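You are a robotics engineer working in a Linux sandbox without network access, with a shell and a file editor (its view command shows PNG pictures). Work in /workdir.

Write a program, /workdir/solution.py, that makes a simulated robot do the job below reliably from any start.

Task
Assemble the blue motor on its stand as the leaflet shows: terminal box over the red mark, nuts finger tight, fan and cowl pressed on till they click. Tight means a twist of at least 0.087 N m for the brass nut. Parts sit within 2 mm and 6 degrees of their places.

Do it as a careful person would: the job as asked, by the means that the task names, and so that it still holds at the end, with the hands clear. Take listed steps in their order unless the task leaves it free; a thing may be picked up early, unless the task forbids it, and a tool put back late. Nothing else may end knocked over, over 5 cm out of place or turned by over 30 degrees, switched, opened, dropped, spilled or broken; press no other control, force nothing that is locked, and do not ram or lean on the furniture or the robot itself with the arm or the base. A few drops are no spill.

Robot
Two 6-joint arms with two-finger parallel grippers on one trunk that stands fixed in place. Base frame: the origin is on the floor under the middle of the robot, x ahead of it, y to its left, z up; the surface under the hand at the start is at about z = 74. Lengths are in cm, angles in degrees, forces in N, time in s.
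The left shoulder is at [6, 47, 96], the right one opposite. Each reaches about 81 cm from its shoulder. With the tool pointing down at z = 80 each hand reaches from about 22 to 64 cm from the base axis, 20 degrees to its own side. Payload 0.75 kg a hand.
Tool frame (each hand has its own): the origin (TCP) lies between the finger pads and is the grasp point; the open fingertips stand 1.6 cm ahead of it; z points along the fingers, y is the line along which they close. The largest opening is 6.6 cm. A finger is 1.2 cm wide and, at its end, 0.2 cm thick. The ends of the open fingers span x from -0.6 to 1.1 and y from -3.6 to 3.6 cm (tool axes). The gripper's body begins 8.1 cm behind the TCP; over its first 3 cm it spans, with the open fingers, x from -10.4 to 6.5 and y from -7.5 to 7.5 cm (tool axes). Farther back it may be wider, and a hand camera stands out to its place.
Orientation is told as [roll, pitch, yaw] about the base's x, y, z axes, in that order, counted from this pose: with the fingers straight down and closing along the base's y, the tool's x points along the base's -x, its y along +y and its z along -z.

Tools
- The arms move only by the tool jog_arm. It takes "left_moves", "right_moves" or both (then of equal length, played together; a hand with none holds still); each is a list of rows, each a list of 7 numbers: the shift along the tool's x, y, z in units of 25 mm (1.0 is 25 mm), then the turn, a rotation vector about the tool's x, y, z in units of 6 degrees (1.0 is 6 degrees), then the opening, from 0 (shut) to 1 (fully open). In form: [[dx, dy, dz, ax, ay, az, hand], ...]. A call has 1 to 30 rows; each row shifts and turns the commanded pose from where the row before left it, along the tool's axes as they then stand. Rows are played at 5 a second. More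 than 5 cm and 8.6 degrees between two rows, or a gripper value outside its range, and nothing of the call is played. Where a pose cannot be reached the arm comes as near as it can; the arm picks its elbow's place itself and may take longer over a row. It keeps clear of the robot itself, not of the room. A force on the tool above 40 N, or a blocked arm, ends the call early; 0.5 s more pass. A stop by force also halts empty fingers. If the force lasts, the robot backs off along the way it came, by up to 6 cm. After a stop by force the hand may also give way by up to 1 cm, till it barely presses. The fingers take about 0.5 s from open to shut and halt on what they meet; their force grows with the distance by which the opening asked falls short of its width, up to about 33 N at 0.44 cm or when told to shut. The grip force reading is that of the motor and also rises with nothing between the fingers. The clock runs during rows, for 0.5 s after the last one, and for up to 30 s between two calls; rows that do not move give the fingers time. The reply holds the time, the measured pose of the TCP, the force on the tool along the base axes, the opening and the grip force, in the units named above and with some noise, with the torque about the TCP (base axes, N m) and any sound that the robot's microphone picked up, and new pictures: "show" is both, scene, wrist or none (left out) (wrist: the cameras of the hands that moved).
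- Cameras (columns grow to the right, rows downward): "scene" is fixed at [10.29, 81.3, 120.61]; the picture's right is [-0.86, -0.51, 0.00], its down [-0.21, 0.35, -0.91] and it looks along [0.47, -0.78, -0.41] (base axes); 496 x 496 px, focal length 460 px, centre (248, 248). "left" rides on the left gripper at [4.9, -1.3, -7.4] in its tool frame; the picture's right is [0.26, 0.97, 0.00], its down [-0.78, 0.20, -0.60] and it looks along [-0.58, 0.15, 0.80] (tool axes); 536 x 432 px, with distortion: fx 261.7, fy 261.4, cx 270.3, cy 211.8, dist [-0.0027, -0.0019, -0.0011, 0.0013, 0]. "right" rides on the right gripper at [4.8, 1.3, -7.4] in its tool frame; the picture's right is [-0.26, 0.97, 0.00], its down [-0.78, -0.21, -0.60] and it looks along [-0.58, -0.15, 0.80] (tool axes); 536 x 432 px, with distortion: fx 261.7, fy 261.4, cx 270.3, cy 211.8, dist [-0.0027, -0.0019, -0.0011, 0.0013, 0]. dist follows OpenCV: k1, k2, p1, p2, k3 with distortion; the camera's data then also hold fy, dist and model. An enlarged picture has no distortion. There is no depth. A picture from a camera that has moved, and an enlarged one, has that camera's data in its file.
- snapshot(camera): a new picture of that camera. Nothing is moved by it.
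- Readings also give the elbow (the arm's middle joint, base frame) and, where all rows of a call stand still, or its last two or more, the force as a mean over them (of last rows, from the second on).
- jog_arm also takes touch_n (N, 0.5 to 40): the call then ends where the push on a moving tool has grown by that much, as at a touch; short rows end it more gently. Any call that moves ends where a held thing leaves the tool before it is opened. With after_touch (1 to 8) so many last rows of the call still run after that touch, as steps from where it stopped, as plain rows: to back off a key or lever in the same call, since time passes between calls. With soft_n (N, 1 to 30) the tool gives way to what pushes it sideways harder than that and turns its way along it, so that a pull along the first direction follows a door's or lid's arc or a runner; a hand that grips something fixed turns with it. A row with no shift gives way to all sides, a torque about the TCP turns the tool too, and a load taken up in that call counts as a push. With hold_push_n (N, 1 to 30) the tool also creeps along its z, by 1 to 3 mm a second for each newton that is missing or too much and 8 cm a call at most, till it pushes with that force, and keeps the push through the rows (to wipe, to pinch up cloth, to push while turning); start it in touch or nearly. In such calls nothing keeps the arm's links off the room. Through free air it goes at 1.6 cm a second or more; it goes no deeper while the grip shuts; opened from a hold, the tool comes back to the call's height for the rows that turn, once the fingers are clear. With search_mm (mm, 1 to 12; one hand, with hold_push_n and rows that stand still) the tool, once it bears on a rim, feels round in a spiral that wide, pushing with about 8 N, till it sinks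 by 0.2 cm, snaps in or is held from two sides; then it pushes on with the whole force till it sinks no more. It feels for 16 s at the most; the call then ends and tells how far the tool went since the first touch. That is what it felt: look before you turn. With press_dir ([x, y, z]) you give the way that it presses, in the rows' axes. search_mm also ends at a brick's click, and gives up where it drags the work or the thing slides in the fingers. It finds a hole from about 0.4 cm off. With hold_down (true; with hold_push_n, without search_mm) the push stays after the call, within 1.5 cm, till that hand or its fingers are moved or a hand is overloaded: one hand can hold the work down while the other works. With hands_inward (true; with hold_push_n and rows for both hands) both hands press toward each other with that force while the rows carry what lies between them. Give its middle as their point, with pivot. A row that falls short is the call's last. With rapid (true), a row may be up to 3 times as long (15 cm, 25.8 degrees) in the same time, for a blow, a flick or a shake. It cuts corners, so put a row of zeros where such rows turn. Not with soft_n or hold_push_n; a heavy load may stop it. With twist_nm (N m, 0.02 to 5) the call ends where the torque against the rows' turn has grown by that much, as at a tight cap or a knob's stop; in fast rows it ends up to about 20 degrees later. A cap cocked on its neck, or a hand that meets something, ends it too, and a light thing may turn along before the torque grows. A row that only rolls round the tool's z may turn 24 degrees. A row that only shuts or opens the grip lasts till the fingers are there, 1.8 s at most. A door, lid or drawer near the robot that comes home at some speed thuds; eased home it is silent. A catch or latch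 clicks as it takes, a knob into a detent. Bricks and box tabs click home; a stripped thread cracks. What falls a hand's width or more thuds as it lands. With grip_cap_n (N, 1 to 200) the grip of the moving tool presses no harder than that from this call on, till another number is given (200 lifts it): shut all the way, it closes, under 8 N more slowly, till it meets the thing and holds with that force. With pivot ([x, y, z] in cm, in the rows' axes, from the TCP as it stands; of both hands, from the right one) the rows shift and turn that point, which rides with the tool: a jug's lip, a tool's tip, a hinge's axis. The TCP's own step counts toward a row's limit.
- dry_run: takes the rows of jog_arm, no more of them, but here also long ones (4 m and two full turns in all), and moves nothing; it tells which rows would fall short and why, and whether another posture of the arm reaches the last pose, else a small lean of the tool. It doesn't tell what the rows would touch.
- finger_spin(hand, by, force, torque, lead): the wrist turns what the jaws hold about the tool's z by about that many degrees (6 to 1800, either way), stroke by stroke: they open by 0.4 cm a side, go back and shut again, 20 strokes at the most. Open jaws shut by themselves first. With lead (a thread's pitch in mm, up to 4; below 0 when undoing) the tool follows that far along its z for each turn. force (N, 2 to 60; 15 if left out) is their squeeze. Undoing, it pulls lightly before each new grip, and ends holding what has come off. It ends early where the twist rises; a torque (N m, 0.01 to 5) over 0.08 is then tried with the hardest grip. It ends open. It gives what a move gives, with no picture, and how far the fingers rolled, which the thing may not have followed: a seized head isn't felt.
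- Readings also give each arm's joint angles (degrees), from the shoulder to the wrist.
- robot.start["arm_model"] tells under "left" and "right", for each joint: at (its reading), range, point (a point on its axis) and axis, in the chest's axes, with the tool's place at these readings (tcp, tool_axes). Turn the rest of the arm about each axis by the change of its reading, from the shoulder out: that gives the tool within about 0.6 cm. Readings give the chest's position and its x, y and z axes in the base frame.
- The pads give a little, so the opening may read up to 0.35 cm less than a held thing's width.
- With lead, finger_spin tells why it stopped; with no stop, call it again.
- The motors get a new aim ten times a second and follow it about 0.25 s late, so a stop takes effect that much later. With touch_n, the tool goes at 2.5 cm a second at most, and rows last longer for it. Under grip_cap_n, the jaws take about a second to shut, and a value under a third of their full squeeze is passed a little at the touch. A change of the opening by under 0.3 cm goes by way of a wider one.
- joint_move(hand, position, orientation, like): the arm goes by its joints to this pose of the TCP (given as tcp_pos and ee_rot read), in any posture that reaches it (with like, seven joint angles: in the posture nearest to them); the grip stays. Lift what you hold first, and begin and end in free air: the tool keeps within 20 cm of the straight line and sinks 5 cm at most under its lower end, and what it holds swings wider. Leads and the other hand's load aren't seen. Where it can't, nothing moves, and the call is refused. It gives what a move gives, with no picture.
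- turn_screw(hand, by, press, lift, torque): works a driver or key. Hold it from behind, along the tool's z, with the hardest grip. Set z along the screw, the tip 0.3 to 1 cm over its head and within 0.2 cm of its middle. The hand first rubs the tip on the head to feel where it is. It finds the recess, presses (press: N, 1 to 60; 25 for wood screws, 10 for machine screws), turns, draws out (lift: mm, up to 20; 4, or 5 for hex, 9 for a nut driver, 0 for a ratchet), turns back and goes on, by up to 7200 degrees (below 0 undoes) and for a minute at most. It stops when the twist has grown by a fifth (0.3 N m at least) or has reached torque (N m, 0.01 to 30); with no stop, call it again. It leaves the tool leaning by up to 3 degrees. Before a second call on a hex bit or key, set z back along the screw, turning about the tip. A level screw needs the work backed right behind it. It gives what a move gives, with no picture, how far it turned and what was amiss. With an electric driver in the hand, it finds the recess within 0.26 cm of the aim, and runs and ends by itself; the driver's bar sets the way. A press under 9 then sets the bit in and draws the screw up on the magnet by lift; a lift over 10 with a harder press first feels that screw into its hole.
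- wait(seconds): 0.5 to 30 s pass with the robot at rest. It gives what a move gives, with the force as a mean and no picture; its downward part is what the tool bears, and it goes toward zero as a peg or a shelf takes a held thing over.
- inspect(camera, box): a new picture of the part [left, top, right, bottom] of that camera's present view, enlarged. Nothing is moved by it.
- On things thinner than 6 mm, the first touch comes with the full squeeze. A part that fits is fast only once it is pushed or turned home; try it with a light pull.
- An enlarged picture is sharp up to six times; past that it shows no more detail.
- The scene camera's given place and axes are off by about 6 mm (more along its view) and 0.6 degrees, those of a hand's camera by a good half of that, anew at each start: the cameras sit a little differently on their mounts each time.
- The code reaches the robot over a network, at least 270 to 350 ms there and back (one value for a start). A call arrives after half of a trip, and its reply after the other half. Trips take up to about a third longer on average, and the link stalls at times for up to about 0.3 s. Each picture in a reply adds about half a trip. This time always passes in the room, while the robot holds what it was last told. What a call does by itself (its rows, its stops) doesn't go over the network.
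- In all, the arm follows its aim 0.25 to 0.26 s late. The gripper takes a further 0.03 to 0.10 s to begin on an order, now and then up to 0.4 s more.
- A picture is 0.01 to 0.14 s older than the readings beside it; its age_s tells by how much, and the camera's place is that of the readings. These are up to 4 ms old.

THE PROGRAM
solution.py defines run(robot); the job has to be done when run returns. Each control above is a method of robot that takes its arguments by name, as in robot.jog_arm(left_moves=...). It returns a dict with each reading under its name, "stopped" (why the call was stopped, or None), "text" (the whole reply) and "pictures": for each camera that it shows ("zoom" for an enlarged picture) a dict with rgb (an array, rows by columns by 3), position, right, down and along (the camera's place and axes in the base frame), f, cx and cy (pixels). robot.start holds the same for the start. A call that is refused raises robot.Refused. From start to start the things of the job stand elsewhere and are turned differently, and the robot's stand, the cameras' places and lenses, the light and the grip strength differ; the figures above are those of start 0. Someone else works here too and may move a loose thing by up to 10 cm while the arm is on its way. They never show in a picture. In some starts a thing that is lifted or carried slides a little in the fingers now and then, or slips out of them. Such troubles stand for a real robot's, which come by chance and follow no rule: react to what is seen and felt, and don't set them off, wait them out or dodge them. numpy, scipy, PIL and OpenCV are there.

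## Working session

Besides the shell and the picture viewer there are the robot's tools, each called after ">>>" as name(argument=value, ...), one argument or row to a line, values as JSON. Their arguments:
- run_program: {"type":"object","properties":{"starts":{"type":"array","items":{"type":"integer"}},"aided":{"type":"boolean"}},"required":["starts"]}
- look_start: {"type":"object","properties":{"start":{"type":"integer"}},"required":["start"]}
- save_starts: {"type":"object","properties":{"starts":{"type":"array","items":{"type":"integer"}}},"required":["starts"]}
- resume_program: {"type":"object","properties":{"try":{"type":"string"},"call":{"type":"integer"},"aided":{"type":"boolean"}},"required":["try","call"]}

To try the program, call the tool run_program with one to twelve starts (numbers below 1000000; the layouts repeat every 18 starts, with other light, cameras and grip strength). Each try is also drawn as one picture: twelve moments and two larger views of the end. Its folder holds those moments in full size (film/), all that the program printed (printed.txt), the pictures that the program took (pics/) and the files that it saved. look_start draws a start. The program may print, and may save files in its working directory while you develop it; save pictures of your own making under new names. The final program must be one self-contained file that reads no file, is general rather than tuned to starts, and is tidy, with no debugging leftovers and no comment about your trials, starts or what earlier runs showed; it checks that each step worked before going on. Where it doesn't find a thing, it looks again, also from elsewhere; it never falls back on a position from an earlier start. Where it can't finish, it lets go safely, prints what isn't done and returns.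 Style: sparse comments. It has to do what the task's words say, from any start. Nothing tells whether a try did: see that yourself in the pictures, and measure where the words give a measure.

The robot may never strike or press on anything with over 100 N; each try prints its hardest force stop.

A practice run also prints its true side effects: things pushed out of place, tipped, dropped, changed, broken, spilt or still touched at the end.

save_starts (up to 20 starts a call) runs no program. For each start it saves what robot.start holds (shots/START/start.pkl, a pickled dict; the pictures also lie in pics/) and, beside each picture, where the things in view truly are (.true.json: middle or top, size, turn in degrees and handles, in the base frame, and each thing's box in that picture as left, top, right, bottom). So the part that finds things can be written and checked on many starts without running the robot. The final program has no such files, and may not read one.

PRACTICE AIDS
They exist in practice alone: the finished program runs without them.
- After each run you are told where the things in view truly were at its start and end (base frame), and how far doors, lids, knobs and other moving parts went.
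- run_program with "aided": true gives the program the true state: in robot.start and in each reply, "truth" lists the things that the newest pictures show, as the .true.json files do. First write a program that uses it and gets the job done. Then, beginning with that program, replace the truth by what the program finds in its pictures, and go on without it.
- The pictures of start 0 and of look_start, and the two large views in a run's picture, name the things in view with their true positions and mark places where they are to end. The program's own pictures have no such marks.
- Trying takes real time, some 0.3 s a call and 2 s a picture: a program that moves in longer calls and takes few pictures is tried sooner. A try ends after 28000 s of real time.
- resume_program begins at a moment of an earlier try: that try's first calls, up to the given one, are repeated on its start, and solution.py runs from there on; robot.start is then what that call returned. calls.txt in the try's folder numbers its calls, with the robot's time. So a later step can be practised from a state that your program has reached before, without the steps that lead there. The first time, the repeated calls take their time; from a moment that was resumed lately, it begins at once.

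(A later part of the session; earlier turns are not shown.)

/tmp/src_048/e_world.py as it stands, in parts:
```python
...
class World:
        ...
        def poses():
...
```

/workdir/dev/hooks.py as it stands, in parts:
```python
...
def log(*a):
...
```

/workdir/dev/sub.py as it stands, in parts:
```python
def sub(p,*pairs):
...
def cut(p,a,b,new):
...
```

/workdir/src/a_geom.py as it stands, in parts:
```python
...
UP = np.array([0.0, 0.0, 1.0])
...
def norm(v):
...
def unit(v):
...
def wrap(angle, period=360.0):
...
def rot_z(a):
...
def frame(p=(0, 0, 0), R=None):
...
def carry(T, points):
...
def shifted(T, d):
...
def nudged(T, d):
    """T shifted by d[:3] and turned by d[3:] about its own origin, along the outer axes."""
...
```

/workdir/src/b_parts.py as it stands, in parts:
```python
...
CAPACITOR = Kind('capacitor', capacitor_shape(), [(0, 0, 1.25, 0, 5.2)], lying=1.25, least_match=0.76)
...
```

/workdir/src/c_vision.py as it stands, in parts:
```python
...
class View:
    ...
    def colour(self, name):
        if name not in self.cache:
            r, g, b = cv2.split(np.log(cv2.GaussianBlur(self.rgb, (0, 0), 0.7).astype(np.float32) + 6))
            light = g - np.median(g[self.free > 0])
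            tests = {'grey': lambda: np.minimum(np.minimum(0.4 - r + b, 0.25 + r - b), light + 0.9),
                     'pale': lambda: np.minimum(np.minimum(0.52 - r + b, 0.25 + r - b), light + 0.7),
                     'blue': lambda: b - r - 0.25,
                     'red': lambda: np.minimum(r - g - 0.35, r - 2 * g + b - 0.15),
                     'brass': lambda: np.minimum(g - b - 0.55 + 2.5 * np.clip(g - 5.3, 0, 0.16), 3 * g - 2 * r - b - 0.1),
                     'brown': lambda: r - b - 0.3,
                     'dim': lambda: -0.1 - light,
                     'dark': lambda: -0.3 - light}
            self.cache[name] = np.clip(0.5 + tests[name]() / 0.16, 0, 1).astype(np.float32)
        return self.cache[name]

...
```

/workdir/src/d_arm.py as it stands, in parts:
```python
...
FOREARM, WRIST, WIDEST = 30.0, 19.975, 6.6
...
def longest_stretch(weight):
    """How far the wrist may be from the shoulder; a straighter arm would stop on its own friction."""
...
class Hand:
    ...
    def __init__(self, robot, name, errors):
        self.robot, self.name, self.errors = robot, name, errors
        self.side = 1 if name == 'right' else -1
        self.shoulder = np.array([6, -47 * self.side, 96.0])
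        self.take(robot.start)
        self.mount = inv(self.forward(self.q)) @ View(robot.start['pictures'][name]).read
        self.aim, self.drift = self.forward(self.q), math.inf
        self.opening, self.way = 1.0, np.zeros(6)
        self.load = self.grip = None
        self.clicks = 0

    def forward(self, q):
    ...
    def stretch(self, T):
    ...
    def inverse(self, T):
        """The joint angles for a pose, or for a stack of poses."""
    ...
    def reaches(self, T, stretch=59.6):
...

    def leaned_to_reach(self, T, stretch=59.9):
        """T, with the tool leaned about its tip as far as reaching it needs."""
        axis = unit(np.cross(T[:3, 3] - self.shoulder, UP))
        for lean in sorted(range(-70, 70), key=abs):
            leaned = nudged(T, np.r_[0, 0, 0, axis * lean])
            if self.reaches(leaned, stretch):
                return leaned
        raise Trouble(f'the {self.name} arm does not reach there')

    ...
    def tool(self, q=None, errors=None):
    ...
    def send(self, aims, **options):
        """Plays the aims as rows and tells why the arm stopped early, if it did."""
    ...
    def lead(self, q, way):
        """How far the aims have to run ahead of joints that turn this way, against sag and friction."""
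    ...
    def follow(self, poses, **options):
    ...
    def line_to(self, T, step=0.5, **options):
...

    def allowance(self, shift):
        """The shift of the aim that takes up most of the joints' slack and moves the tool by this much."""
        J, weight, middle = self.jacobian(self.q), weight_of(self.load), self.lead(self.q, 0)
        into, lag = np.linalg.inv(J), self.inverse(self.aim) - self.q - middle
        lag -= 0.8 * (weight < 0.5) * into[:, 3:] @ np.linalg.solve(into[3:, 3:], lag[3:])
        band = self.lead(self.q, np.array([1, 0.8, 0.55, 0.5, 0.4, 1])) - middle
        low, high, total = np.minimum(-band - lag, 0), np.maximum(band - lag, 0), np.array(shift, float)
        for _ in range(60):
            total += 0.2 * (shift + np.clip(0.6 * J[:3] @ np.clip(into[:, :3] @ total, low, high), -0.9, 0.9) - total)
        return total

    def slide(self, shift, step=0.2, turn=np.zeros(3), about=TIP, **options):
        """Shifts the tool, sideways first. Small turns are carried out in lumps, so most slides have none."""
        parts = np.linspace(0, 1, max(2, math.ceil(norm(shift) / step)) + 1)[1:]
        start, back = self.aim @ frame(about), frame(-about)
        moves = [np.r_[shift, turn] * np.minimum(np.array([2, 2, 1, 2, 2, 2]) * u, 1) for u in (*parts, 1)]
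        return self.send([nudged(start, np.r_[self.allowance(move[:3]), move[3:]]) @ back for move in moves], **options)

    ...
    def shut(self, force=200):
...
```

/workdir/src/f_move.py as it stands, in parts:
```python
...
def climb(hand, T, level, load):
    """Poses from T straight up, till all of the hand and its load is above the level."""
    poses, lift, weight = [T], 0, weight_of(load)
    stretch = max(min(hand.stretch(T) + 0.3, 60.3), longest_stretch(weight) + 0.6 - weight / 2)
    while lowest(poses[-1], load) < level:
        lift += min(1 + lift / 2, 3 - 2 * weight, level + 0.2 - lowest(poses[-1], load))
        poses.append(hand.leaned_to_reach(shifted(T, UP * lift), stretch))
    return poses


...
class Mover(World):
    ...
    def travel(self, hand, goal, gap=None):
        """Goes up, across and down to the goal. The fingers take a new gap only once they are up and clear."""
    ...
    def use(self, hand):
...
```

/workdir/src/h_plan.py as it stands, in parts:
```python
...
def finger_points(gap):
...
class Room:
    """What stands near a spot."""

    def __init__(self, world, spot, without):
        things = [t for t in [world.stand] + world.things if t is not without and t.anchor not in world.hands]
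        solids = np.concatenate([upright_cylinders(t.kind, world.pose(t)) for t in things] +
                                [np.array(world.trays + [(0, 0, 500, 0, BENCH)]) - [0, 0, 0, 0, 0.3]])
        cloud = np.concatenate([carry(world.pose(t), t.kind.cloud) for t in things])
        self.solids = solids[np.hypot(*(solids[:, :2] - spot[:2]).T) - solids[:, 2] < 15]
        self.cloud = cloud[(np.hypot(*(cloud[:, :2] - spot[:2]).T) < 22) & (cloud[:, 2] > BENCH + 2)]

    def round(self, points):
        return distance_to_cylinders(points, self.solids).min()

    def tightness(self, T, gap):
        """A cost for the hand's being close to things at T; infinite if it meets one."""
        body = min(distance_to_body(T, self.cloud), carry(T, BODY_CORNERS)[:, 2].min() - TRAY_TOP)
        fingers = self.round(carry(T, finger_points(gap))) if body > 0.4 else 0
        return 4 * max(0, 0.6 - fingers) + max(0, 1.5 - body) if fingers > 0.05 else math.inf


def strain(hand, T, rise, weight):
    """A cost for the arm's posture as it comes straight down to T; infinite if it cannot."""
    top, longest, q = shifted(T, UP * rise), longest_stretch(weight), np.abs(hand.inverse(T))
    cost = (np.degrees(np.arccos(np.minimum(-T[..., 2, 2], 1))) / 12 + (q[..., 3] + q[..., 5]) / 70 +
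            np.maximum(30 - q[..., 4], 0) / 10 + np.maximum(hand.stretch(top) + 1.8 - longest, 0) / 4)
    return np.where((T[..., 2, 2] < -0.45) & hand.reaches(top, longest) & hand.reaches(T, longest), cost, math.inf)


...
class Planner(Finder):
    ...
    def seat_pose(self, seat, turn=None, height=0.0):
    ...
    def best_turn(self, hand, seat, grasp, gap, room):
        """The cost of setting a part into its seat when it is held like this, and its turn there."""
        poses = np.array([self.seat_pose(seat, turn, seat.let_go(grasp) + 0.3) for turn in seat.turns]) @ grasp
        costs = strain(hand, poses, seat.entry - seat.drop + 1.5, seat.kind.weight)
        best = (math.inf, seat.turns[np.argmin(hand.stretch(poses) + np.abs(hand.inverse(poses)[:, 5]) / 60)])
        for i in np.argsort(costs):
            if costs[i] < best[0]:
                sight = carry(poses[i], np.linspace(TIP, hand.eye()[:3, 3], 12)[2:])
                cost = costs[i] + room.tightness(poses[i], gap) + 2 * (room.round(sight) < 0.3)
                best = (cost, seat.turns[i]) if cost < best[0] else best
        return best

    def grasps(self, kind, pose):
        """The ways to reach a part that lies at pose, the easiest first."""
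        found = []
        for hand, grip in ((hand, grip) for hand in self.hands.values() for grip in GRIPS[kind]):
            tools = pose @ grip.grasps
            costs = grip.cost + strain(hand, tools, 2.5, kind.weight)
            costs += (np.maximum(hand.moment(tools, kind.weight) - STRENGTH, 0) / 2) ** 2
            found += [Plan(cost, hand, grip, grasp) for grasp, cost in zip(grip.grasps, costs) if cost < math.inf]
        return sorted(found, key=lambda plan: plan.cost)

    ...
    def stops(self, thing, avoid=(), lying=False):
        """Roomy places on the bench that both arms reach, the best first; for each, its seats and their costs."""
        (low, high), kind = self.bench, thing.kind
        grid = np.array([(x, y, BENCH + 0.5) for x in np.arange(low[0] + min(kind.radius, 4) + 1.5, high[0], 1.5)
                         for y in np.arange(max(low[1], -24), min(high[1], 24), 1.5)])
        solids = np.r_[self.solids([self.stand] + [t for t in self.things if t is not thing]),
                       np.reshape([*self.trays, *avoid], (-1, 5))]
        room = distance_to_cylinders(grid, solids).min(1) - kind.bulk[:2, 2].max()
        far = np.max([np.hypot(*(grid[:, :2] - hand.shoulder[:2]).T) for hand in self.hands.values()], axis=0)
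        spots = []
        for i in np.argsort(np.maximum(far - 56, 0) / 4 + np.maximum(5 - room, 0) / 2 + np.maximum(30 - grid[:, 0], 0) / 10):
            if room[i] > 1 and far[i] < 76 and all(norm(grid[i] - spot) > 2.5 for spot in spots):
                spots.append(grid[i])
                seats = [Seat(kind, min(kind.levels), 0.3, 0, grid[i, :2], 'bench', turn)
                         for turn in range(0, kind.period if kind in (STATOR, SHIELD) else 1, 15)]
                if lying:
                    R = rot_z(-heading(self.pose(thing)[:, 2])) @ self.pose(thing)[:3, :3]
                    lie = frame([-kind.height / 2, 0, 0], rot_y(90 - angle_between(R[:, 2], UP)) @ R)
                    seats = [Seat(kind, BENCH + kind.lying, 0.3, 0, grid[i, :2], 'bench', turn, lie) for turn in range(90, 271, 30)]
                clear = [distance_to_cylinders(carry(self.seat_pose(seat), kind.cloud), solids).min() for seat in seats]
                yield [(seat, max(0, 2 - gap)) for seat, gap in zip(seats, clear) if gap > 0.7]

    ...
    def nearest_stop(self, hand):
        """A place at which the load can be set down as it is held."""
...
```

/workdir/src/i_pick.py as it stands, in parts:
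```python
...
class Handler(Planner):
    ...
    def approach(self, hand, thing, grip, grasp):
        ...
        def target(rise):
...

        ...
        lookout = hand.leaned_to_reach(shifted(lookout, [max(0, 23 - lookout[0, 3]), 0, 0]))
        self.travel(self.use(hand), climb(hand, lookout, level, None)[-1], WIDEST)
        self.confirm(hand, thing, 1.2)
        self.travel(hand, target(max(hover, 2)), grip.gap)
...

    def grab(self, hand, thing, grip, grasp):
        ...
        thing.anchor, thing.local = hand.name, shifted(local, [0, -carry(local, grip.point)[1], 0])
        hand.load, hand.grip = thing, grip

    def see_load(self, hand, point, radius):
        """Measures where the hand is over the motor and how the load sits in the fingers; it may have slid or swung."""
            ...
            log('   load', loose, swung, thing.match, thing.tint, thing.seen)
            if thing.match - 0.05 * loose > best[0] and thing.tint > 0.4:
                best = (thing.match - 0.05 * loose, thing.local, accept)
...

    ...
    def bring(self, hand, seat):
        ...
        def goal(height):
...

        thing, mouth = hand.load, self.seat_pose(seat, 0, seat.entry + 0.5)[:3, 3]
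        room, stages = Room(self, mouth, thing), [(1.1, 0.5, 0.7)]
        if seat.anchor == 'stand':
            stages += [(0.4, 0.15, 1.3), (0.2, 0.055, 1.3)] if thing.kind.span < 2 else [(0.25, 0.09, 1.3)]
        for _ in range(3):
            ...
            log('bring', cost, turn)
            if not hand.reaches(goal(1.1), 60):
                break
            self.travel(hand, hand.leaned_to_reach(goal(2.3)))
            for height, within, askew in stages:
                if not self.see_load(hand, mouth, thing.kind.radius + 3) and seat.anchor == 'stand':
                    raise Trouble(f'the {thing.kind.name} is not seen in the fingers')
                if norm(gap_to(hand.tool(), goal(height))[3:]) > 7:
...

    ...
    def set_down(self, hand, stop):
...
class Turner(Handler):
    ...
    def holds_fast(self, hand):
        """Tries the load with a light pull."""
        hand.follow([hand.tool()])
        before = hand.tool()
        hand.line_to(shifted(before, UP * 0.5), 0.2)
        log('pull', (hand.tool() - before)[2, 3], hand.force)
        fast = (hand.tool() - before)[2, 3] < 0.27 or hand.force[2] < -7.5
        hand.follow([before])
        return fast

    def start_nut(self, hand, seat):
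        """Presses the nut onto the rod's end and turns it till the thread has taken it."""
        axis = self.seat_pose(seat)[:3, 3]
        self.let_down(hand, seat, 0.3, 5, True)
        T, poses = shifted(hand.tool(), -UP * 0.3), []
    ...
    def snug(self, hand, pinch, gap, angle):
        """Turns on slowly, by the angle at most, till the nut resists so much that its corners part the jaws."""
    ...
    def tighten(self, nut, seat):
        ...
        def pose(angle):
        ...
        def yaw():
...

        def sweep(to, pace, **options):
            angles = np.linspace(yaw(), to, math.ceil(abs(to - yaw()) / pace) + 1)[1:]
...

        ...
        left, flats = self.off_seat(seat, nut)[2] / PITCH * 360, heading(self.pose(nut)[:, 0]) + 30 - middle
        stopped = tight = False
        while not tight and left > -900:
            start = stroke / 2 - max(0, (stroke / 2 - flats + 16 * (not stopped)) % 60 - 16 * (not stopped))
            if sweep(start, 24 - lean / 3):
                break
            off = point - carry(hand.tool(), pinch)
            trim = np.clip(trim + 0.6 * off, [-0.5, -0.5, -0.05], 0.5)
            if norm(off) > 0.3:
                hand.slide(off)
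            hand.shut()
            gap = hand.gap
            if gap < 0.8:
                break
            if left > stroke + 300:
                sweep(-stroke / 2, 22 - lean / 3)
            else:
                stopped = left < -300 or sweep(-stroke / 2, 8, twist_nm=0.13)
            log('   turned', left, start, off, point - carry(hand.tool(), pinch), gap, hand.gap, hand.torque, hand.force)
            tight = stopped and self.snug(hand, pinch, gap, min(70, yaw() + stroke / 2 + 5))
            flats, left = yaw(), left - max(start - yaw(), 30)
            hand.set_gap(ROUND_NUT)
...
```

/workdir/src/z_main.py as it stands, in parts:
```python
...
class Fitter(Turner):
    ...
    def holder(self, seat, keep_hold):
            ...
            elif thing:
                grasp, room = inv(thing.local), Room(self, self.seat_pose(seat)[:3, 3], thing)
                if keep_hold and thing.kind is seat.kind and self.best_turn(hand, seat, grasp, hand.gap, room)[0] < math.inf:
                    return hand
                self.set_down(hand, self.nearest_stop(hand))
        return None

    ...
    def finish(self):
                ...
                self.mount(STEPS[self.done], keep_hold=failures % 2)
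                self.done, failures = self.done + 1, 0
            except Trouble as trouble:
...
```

```bash
cd /workdir && cat > /tmp/e.py <<'EOF'
exec(open('/workdir/dev/sub.py').read())
sub('d_arm.py',
"self.aim, self.drift = self.forward(self.q), math.inf\n            if self.load",
"self.aim, self.drift = self.forward(self.q + self.lead(self.q, 0)), math.inf\n            if self.load",
'''    def leaned_to_reach(self, T, stretch=59.9):
        """T, with the tool leaned about its tip as far as reaching it needs."""
        axis = unit(np.cross(T[:3, 3] - self.shoulder, UP))
        for lean in sorted(range(-70, 70), key=abs):
            leaned = nudged(T, np.r_[0, 0, 0, axis * lean])
''','''    def leaned_to_reach(self, T, stretch=59.9, before=None):
        """T, with the tool leaned about its tip as far as reaching it needs, and not rolled past the last joint's end."""
        axis, roll = unit(np.cross(T[:3, 3] - self.shoulder, UP)), self.inverse(T if before is None else before)[5]
        for lean in sorted(range(-70, 70), key=abs):
            leaned = nudged(T, np.r_[0, 0, 0, axis * lean])
            rolled = roll + wrap(self.inverse(leaned)[5] - roll)
            leaned = leaned @ frame(R=rot_z(self.side * (np.clip(rolled, -165.9, 165.9) - rolled)))
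''',
'''    def allowance(self, shift):
        """The shift of the aim that takes up most of the joints' slack and moves the tool by this much."""''',
'''    def allowance(self, move):
        """The shift of the aim that takes up most of the joints' slack and moves the tool by this much."""''',
'''        low, high, total = np.minimum(-band - lag, 0), np.maximum(band - lag, 0), np.array(shift, float)
''','''        low, high, total = np.minimum(-band - lag, 0), np.maximum(band - lag, 0), np.zeros(3)
        # A turn for which the shoulder has to rise would let the tool drop till the friction there gives.
        shift = move[:3] + 0.8 * J[:3, 1] * np.clip(into[1, 3:] @ move[3:], low[1], 0)
''',
"self.allowance(move[:3])","self.allowance(move)")
sub('f_move.py',"poses.append(hand.leaned_to_reach(shifted(T, UP * lift), stretch))","poses.append(hand.leaned_to_reach(shifted(T, UP * lift), stretch, poses[-1]))")
sub('c_vision.py',
"""                     'brass': lambda: np.minimum(g - b - 0.55 + 2.5 * np.clip(g - 5.3, 0, 0.16), 3 * g - 2 * r - b - 0.1),
""","""                     'brass': lambda: np.maximum(glare, np.minimum(g - b - 0.55 + 2.5 * np.clip(g - 5.3, 0, 0.16),
                                                                   3 * g - 2 * r - b - 0.1)),
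""",
"light = g - np.median(g[self.free > 0])","light, glare = g - np.median(g[self.free > 0]), g - max(5.3, g.max() - 0.1)")
EOF
python /tmp/e.py; sed -n 1,208p src/e_world.py | grep -n "def \|self\.[a-z_]* = " | head -40; grep -n "def wrap" -A3 src/a_geom.py
```

```text
14:    def __init__(self, robot):
15:        self.robot = robot
16:        self.x = np.zeros(54)
17:        self.cov = np.diag(np.r_[ARM_DOUBT, ARM_DOUBT, [0.7] * 3, [0.6] * 3, 3, 3, 0.03, 0.01, 0.01, 4] ** 2)
18:        self.hands = {name: Hand(robot, name, self.x[SLOT[name]]) for name in ('left', 'right')}
19:        self.stand_guess = np.eye(4)
20:        self.stand = Thing(STAND, 'stand', np.eye(4))
21:        self.things, self.trays, self.bench = [], [], None
22:        self.lost_at, self.doubtful, self.done = {}, [], 0
23:        self.lenses = {name: View(picture).lens() for name, picture in robot.start['pictures'].items()}
25:    def anchor(self, name, x=None, joints=None):
33:    def pose(self, thing):
36:    def camera(self, view, x=None):
42:    def motor(self):
45:    def fingers(self, hand):
49:    def forget_play(self, hand, scale=1.0):
54:    def view(self, name, picture):
70:    def look(self, name, point=None, radius=None):
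84:    def fit(self, view, things, learn=True, search=0.0, start=None):
97:        def anchors(x):
101:        def poses():
119:        def outlines():
159:        def accept():
163:                self.cov = (after[:54, :54] + after[:54, :54].T) / 2
169:    def find_box(self, view, stator, margin=0.0):
184:    def detect(self, view, kind, centre, radius, count, least, fallen=False):
207:    def middle(self, thing):
30:def wrap(angle, period=360.0):
31-    return (angle + period / 2) % period - period / 2
32-
33-
```

```bash
cd /workdir && cat > /tmp/e.py <<'EOF'
exec(open('/workdir/dev/sub.py').read())
sub('d_arm.py',"into[1, 3:] @ move[3:], low[1], 0)","into[1, 3:5] @ move[3:5], low[1], 0)","# A turn for which","# A tilt for which")
sub('e_world.py',"self.lost_at, self.doubtful, self.done = {}, [], 0","self.lost_at, self.tried, self.doubtful, self.done = {}, [], [], 0")
sub('h_plan.py',
'''    """What stands near a spot."""

    def __init__(self, world, spot, without):
''','''    """What stands near a spot. With some give, the hand may come a little nearer to it than is planned for."""

    def __init__(self, world, spot, without, give=0.0):
        self.give = give
''',
'''        fingers = self.round(carry(T, finger_points(gap))) if body > 0.4 else 0
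        return 4 * max(0, 0.6 - fingers) + max(0, 1.5 - body) if fingers > 0.05 else math.inf
''','''        if body < 0.4 - self.give or (fingers := self.round(carry(T, finger_points(gap)))) < 0.05 - self.give:
            return math.inf
        return 4 * max(0, 0.6 - fingers) + 20 * max(0, 0.1 - fingers) + max(0, 1.5 - body)
''',
"def strain(hand, T, rise, weight):","def strain(hand, T, rise, weight, give=0.0):",
"longest_stretch(weight), np.abs(hand.inverse(T))","longest_stretch(weight), np.abs(hand.inverse(T))",
'''            np.maximum(30 - q[..., 4], 0) / 10 + np.maximum(hand.stretch(top) + 1.8 - longest, 0) / 4)
''','''            np.maximum(30 - q[..., 4], 0) / 10 + np.maximum(q[..., 5] - 135, 0) / 8 +
            np.maximum(hand.stretch(top) + 1.8 - longest, 0) / 4)
    longest += 3.5 * give
''',
"seat.entry - seat.drop + 1.5, seat.kind.weight)","seat.entry - seat.drop + 1.5, seat.kind.weight, room.give)",
"        best = (math.inf, seat.turns[np.argmin(hand.stretch(poses) + np.abs(hand.inverse(poses)[:, 5]) / 60)])\n",
"        best = (math.inf, None)\n",
"+ 2 * (room.round(sight) < 0.3)","+ (8 if seat.kind is CAPACITOR else 2) * (room.round(sight) < 0.3)",
'''STRENGTH, 0) / 2) ** 2
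''','''STRENGTH, 0) / 2) ** 2
            costs += 2 * np.maximum(sum((tools[:, :3, :3] * R).sum((1, 2)) > 2.8 for R in self.tried) - 1, 0)
''',
'''        """Roomy places on the bench that both arms reach, the best first; for each, its seats and their costs."""
        (low, high), kind = self.bench, thing.kind
''','''        """Roomy places on the bench, first those that both arms reach; for each, its seats and their costs."""
        (low, high), kind, stand = self.bench, thing.kind, self.pose(self.stand)[:3, 3]
''',
"for y in np.arange(max(low[1], -24), min(high[1], 24), 1.5)])","for y in np.arange(stand[1] - 38, min(high[1], 24), 1.5)])",
"if room[i] > 1 and far[i] < 76 and all(","if room[i] > 1 and all(")
sub('i_pick.py',
'''        self.travel(self.use(hand), climb(hand, lookout, level, None)[-1], WIDEST)
''','''        self.tried.append(target(0)[:3, :3])
        self.travel(self.use(hand), climb(hand, lookout, level, None)[-1], WIDEST)
''',
"        hand.load, hand.grip = thing, grip\n","        hand.load, hand.grip, hand.taken = thing, grip, thing.local\n",
"best[0] and thing.tint > 0.4:","best[0] and (thing.tint > 0.4 or thing.match > 0.75):",
"room, stages = Room(self, mouth, thing), [(1.1, 0.5, 0.7)]","room, stages = Room(self, mouth, thing, 0.2), [(1.1, 0.5, 0.7)]",
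"            if not hand.reaches(goal(1.1), 60):\n","            if turn is None:\n",
'''                if not self.see_load(hand, mouth, thing.kind.radius + 3) and seat.anchor == 'stand':
''','''                if looks and not self.see_load(hand, mouth, thing.kind.radius + 3) and seat.anchor == 'stand':
''',
'''        if seat.anchor == 'stand':
            stages +=''','''        looks = seat.anchor == 'stand' or thing.kind.span > 2
        if seat.anchor == 'stand':
            stages +=''',
'''        hand.follow([hand.tool()])
        before = hand.tool()
        hand.line_to(shifted(before, UP * 0.5), 0.2)
        log('pull', (hand.tool() - before)[2, 3], hand.force)
        fast = (hand.tool() - before)[2, 3] < 0.27 or hand.force[2] < -7.5
        hand.follow([before])
        return fast
''','''        before = hand.tool()
        for _ in range(14):
            hand.slide(UP * 0.2)
            log('   pull', (hand.tool() - before)[2, 3], hand.force)
            if (hand.tool() - before)[2, 3] > 0.55:
                return False
            if hand.force[2] < -8:
                break
        hand.send([shifted(hand.aim, -UP * 0.4)])
        return True
''')
cut('i_pick.py',"        stopped = tight = False\n","            hand.shut()\n",
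'''        tight = False
        while not tight and left > -900:
            early = left > stroke + 480
            start = stroke / 2 - max(0, (stroke / 2 - flats + 16 * early) % 60 - 16 * early)
            if sweep(start, 24 - lean / 3):
                break
            trim = np.clip(trim + 0.6 * off(), [-0.5, -0.5, -0.05], 0.5)
            for _ in range(4):
                if norm(off()) > 0.3 or off()[2] < -0.15:
                    hand.slide(off())
''')
sub('i_pick.py',
'''            if left > stroke + 300:
                sweep(-stroke / 2, 22 - lean / 3)
            else:
                stopped = left < -300 or sweep(-stroke / 2, 8, twist_nm=0.13)
            log('   turned', left, start, off, point - carry(hand.tool(), pinch), gap, hand.gap, hand.torque, hand.force)
            tight = stopped and self.snug(hand, pinch, gap, min(70, yaw() + stroke / 2 + 5))
''','''            if early:
                sweep(-stroke / 2, 22 - lean / 3)
            elif left < -300 or sweep(-stroke / 2, 8, twist_nm=0.13):
                tight = self.snug(hand, pinch, gap, min(70, yaw() + stroke / 2 + 5))
            log('   turned', left, start, off(), gap, hand.gap, hand.torque, hand.force)
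''',
'''        def sweep(to, pace''','''        def off():
            return point - carry(hand.tool(), pinch)

        def sweep(to, pace''')
sub('d_arm.py',"self.load = self.grip = None","self.load = self.grip = self.taken = None")
sub('z_main.py',
"Room(self, self.seat_pose(seat)[:3, 3], thing)\n","Room(self, self.seat_pose(seat)[:3, 3], thing, 0.2)\n",
'''                self.set_down(hand, self.nearest_stop(hand))
''','''                if thing.kind.span < 2:
                    thing.local = hand.taken  # a small part swings back level as it lands
                self.set_down(hand, self.nearest_stop(hand))
''')
EOF
python /tmp/e.py; sed -n '/def tighten/,$p' src/i_pick.py | tail -36; cat dev/sub.py; grep -n "def restore" -A22 dev/hooks.py
```

```text
            angles = np.linspace(yaw(), to, math.ceil(abs(to - yaw()) / pace) + 1)[1:]
            return hand.follow([pose(angle) for angle in angles], rapid=pace > 8, **options)

        self.travel(self.use(hand), shifted(pose(0), UP * 2.5), ROUND_NUT)
        if not self.see_nut(hand, nut, seat):
            self.face(hand, point, 20, 10, 30)
            if not self.see_nut(hand, nut, seat):
                self.lose(nut)
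            raise Trouble('a nut is not seen on its rod')
        hand.home_in(pinch, pose(0), 0.3, 1.5)
        left, flats = self.off_seat(seat, nut)[2] / PITCH * 360, heading(self.pose(nut)[:, 0]) + 30 - middle
        tight = False
        while not tight and left > -900:
            early = left > stroke + 480
            start = stroke / 2 - max(0, (stroke / 2 - flats + 16 * early) % 60 - 16 * early)
            if sweep(start, 24 - lean / 3):
                break
            trim = np.clip(trim + 0.6 * off(), [-0.5, -0.5, -0.05], 0.5)
            for _ in range(4):
                if norm(off()) > 0.3 or off()[2] < -0.15:
                    hand.slide(off())
            hand.shut()
            gap = hand.gap
            if gap < 0.8:
                break
            if early:
                sweep(-stroke / 2, 22 - lean / 3)
            elif left < -300 or sweep(-stroke / 2, 8, twist_nm=0.13):
                tight = self.snug(hand, pinch, gap, min(70, yaw() + stroke / 2 + 5))
            log('   turned', left, start, off(), gap, hand.gap, hand.torque, hand.force)
            flats, left = yaw(), left - max(start - yaw(), 30)
            hand.set_gap(ROUND_NUT)
        hand.set_gap(ROUND_NUT)
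        self.travel(hand, shifted(pose(yaw() / 2), UP * 2.5))
        if not (tight and self.see_nut(hand, nut, seat) and self.off_seat(seat, nut)[2] < 0.2):
            raise Trouble('a nut is not tight', 2)
def sub(p,*pairs):
    p='/workdir/src/'+p; s=open(p).read()
    for a,b in zip(pairs[::2],pairs[1::2]):
        assert a in s,(p,a); s=s.replace(a,b)
    open(p,'w').write(s)
def cut(p,a,b,new):
    p='/workdir/src/'+p; s=open(p).read(); i=s.index(a); j=s.index(b,i+1) if b else len(s)
    open(p,'w').write(s[:i]+new+s[j:])
41:def restore(cls, robot, s):
42-    w = cls.__new__(cls); w.robot = robot; w.x = s['x'].copy(); w.cov = s['cov'].copy(); w.stand_guess = s['stand_guess']
43-    w.stand = Thing(STAND, 'stand', np.eye(4)); w.things = [mkthing(d) for d in s['things']]; w.__dict__.update(s['rest']); w.hands = {}
44-    for n, d in s['hands'].items():
45-        h = w.hands[n] = Hand.__new__(Hand); h.__dict__.update(d); h.robot = robot; h.errors = w.x[SLOT[n]]; h.heard = ''
46-        if h.load is not None: h.load = w.things[h.load]
47-        h.grip = _GRIPS()[d['grip']] if d.get('grip') is not None else None; h.clicks = d.get('clicks', 0)
48-    w.__dict__.setdefault('doubtful', [])
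49-    w.lost_at = {k: s['lost'][k.name] for k in NEEDED if k.name in s.get('lost', {})}
50-    return w
51-def checkpoint(w, tag):
52-    if w.robot is None: return
53-    if _D.get('last') in ('inspect', 'snapshot'): w.robot.wait(seconds=0.5)
54-    _D['ck'][_D['n']] = _pk.dumps(_state(w)); log('=== CK', tag, 'real', round(_time.time() - _D['t0']), 'cpu', round(_time.process_time()), 'clock', _D['clock'])
55-def _wrap(cls, name):
56-    def deco(f):
57-        old = getattr(cls, name); setattr(cls, name, lambda *a, **k: f(old, *a, **k))
58-    return deco
59-def install():
60-    @_wrap(World, 'view')
61-    def _(old, w, name, picture):
62-        v = old(w, name, picture); v.n = _D['n']
63-        _D['views'].append(dict(n=v.n, name=name, pic={k: x for k, x in picture.items() if k != 'rgb'}, state=_pk.dumps(_state(w)), truth=_D['truth']))
```

```bash
cd /workdir && cat > /tmp/e.py <<'EOF'
exec(open('/workdir/dev/sub.py').read())
sub('i_pick.py','''            start = stroke / 2 - max(0, (stroke / 2 - flats + 16 * early) % 60 - 16 * early)
''','''            short = 16 if early or stroke < 60 else 3
            start = stroke / 2 - max(0, (stroke / 2 - flats + short) % 60 - short)
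''',"hand.force[2] < -8:","hand.force[2] < -8.5:")
sub('z_main.py',"self.done, failures = self.done + 1, 0","self.done, self.tried, failures = self.done + 1, [], 0")
sub('../dev/hooks.py',"    w.__dict__.setdefault('doubtful', [])\n","    w.__dict__.setdefault('doubtful', []); w.__dict__.setdefault('tried', [])\n    for h in w.hands.values(): h.__dict__.setdefault('taken', h.load.local if h.load else None)\n")
EOF
python /tmp/e.py; (python dev/t21.py 0 1 2 3 4 5 6 7 8 > /tmp/p1.txt 2>&1 &) ; python dev/t21.py 9 10 11 12 13 14 15 16 17 > /tmp/p2.txt 2>&1; sleep 45; cat /tmp/p1.txt /tmp/p2.txt | sed 's/spa:L[0-9]* //; s/bea:L[0-9]* //g; s/was:L/w/g; s/nut:L/n/g' | cut -c1-260
```

```text
0 rot:L80(46,2)L55 sta:R42(45,-6)R3(43,1)L31 end:R8(45,-4)L25 w25 w30 w12 w40 n25~L27/60 n30~L33/60 n12~L18/108 n40~L45/48 fan:L30 cow:R0(42,-8)L30 cap:L0(39,3)R45 26s
1 rot:L55 sta:R25 end:R0(27,-4)L0 w0 w0 w0 w16 n0~L0/300 n0~L0/300 n0~L0/300 n16~L24/108 fan:L4 cow:R0(30,-5)L4 cap:R16 15s
2 rot:L20 sta:endR8(32,-20)R25(34,6)L20 end:R0(32,1)L0 w0 w0 w0 w12 n0~L0/300 n0~L0/300 n0~L0/300 n12~L15/108 fan:L0 cow:R0(32,1)L0 cap:R35 23s
3 rot:L25 sta:R25 end:R8 w20 w16 w4 was:R35 n20~R0/300 n20~L30/108 n4~L6/120 n35~R9/108 fan:L0(31,4)R8 cow:R12 cap:R8 10s
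4 rot:L0 sta:endR8(27,-18)capR0(24,-8)R3(28,2)L20 end:R0(33,-2)L0 w0 w0 w0 w0 n0~L0/300 n0~L0/300 n0~L0/300 n0~L0/300 fan:L0 cow:R0(33,-2)L0 cap:L4 33s
5 rot:L35 sta:R31(35,7)L20 end:R0(33,2)L12 w12 w12 w0 w25 n12~L15/108 n12~L18/108 n0~L0/300 n25~L27/60 fan:L12 cow:R0(33,2)L12 cap:R25 14s
6 rot:L0 sta:endL12(32,23)R2(34,5)L20 end:L0 w0 w0 w0 w8 n0~L0/300 n0~L0/300 n0~L0/300 n12~L15/116 fan:L0 cow:R0(34,0)L0 cap:L0(29,5)R35 22s
7 rot:L25 sta:endR0(33,-19)capL0(30,17)R3(33,5)L20 end:R0(33,0)L8 w4 w8 w0 w20 n4~L6/116 n8~L9/116 n0~L0/300 n20~L21/60 fan:L8 cow:R0(33,0)L8 cap:R30 27s
8 rot:L30 sta:R5(52,-20)R31 end:R0(28,-4)L0 w0 w0 w0 w12 n0~L0/300 n0~L0/300 n0~L0/300 n12~L15/108 fan:L0 cow:R0(28,-4)L0 cap:L0(30,-2)R12 16s
9 rot:R30 sta:R20 end:L8 w8 w8 w0 - n8~R3/180 n8~L9/116 n0~L0/300 n20~R27/108 fan:L8 cow:R0(31,-5)L12 cap:R8 9s
10 rot:R40 sta:R20 bea:R20 end:R0 w30 w25 w12 was:R25 n30~R0/300 n25~R15/116 n12~R0/300 n40~R0/300 fan:L0(32,2)R0 cow:R0 cap:R8 13s
11 rot:L4 sta:endR0(33,-21)R42(34,4)L20 end:R0(33,-3)L4 w0 w4 w0 w16 n0~L0/300 n4~L3/120 n0~L0/300 n16~L24/108 fan:L4 cow:R0(33,-1)L4 cap:R35 21s
12 rot:L20 sta:endR0(32,-24)R3(33,5)L20 end:R0(32,2)L8 w4 w8 w0 w20 n4~L6/120 n8~L9/120 n0~L0/300 n20~L33/108 fan:L8 cow:R0(32,0)L8 cap:R25 25s
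13 rot:L30 sta:endR0(36,-13)R20(38,6)L20 end:R0(36,-3)L4 w0 w4 w0 w16 n0~L0/300 n4~L6/120 n0~L0/300 n16~L27/108 fan:L4 cow:R0(36,-3)L4 cap:R50 16s
14 bea:R30 rot:L25 sta:R3(51,-27)R20 bea:R8 end:R0 w25 w20 w8 was:R20 n25~R0/300 n20~R24/108 n8~R0/300 n35~R0/300 fan:L0(28,-4)R4 cow:R4 cap:R25 13s
15 rot:L8 sta:endR0(32,-20)R3(34,6)L20 end:R0(32,0)L4 w4 w4 w0 w16 n4~L3/120 n4~L6/120 n0~L0/300 n16~L30/108 fan:L8 cow:R0(32,0)L8 cap:R30 18s
16 rot:L8 sta:endL8(31,17)R2(33,3)L20 end:L4 w4 w4 w0 w16 n4~L3/120 n4~L6/120 n0~L0/300 n16~L30/108 fan:L8 cow:R0(31,1)L8 cap:R25 14s
17 rot:L0 sta:endL0(32,18)R25(33,5)L20 end:L0 w0 w0 w0 w4 n0~L0/300 n0~L0/300 n0~L0/300 n4~L3/108 fan:L0 cow:R0(32,-1)L0 cap:L4 17s
```

```bash
cd /workdir && python build.py
```

```text
2235 lines
```

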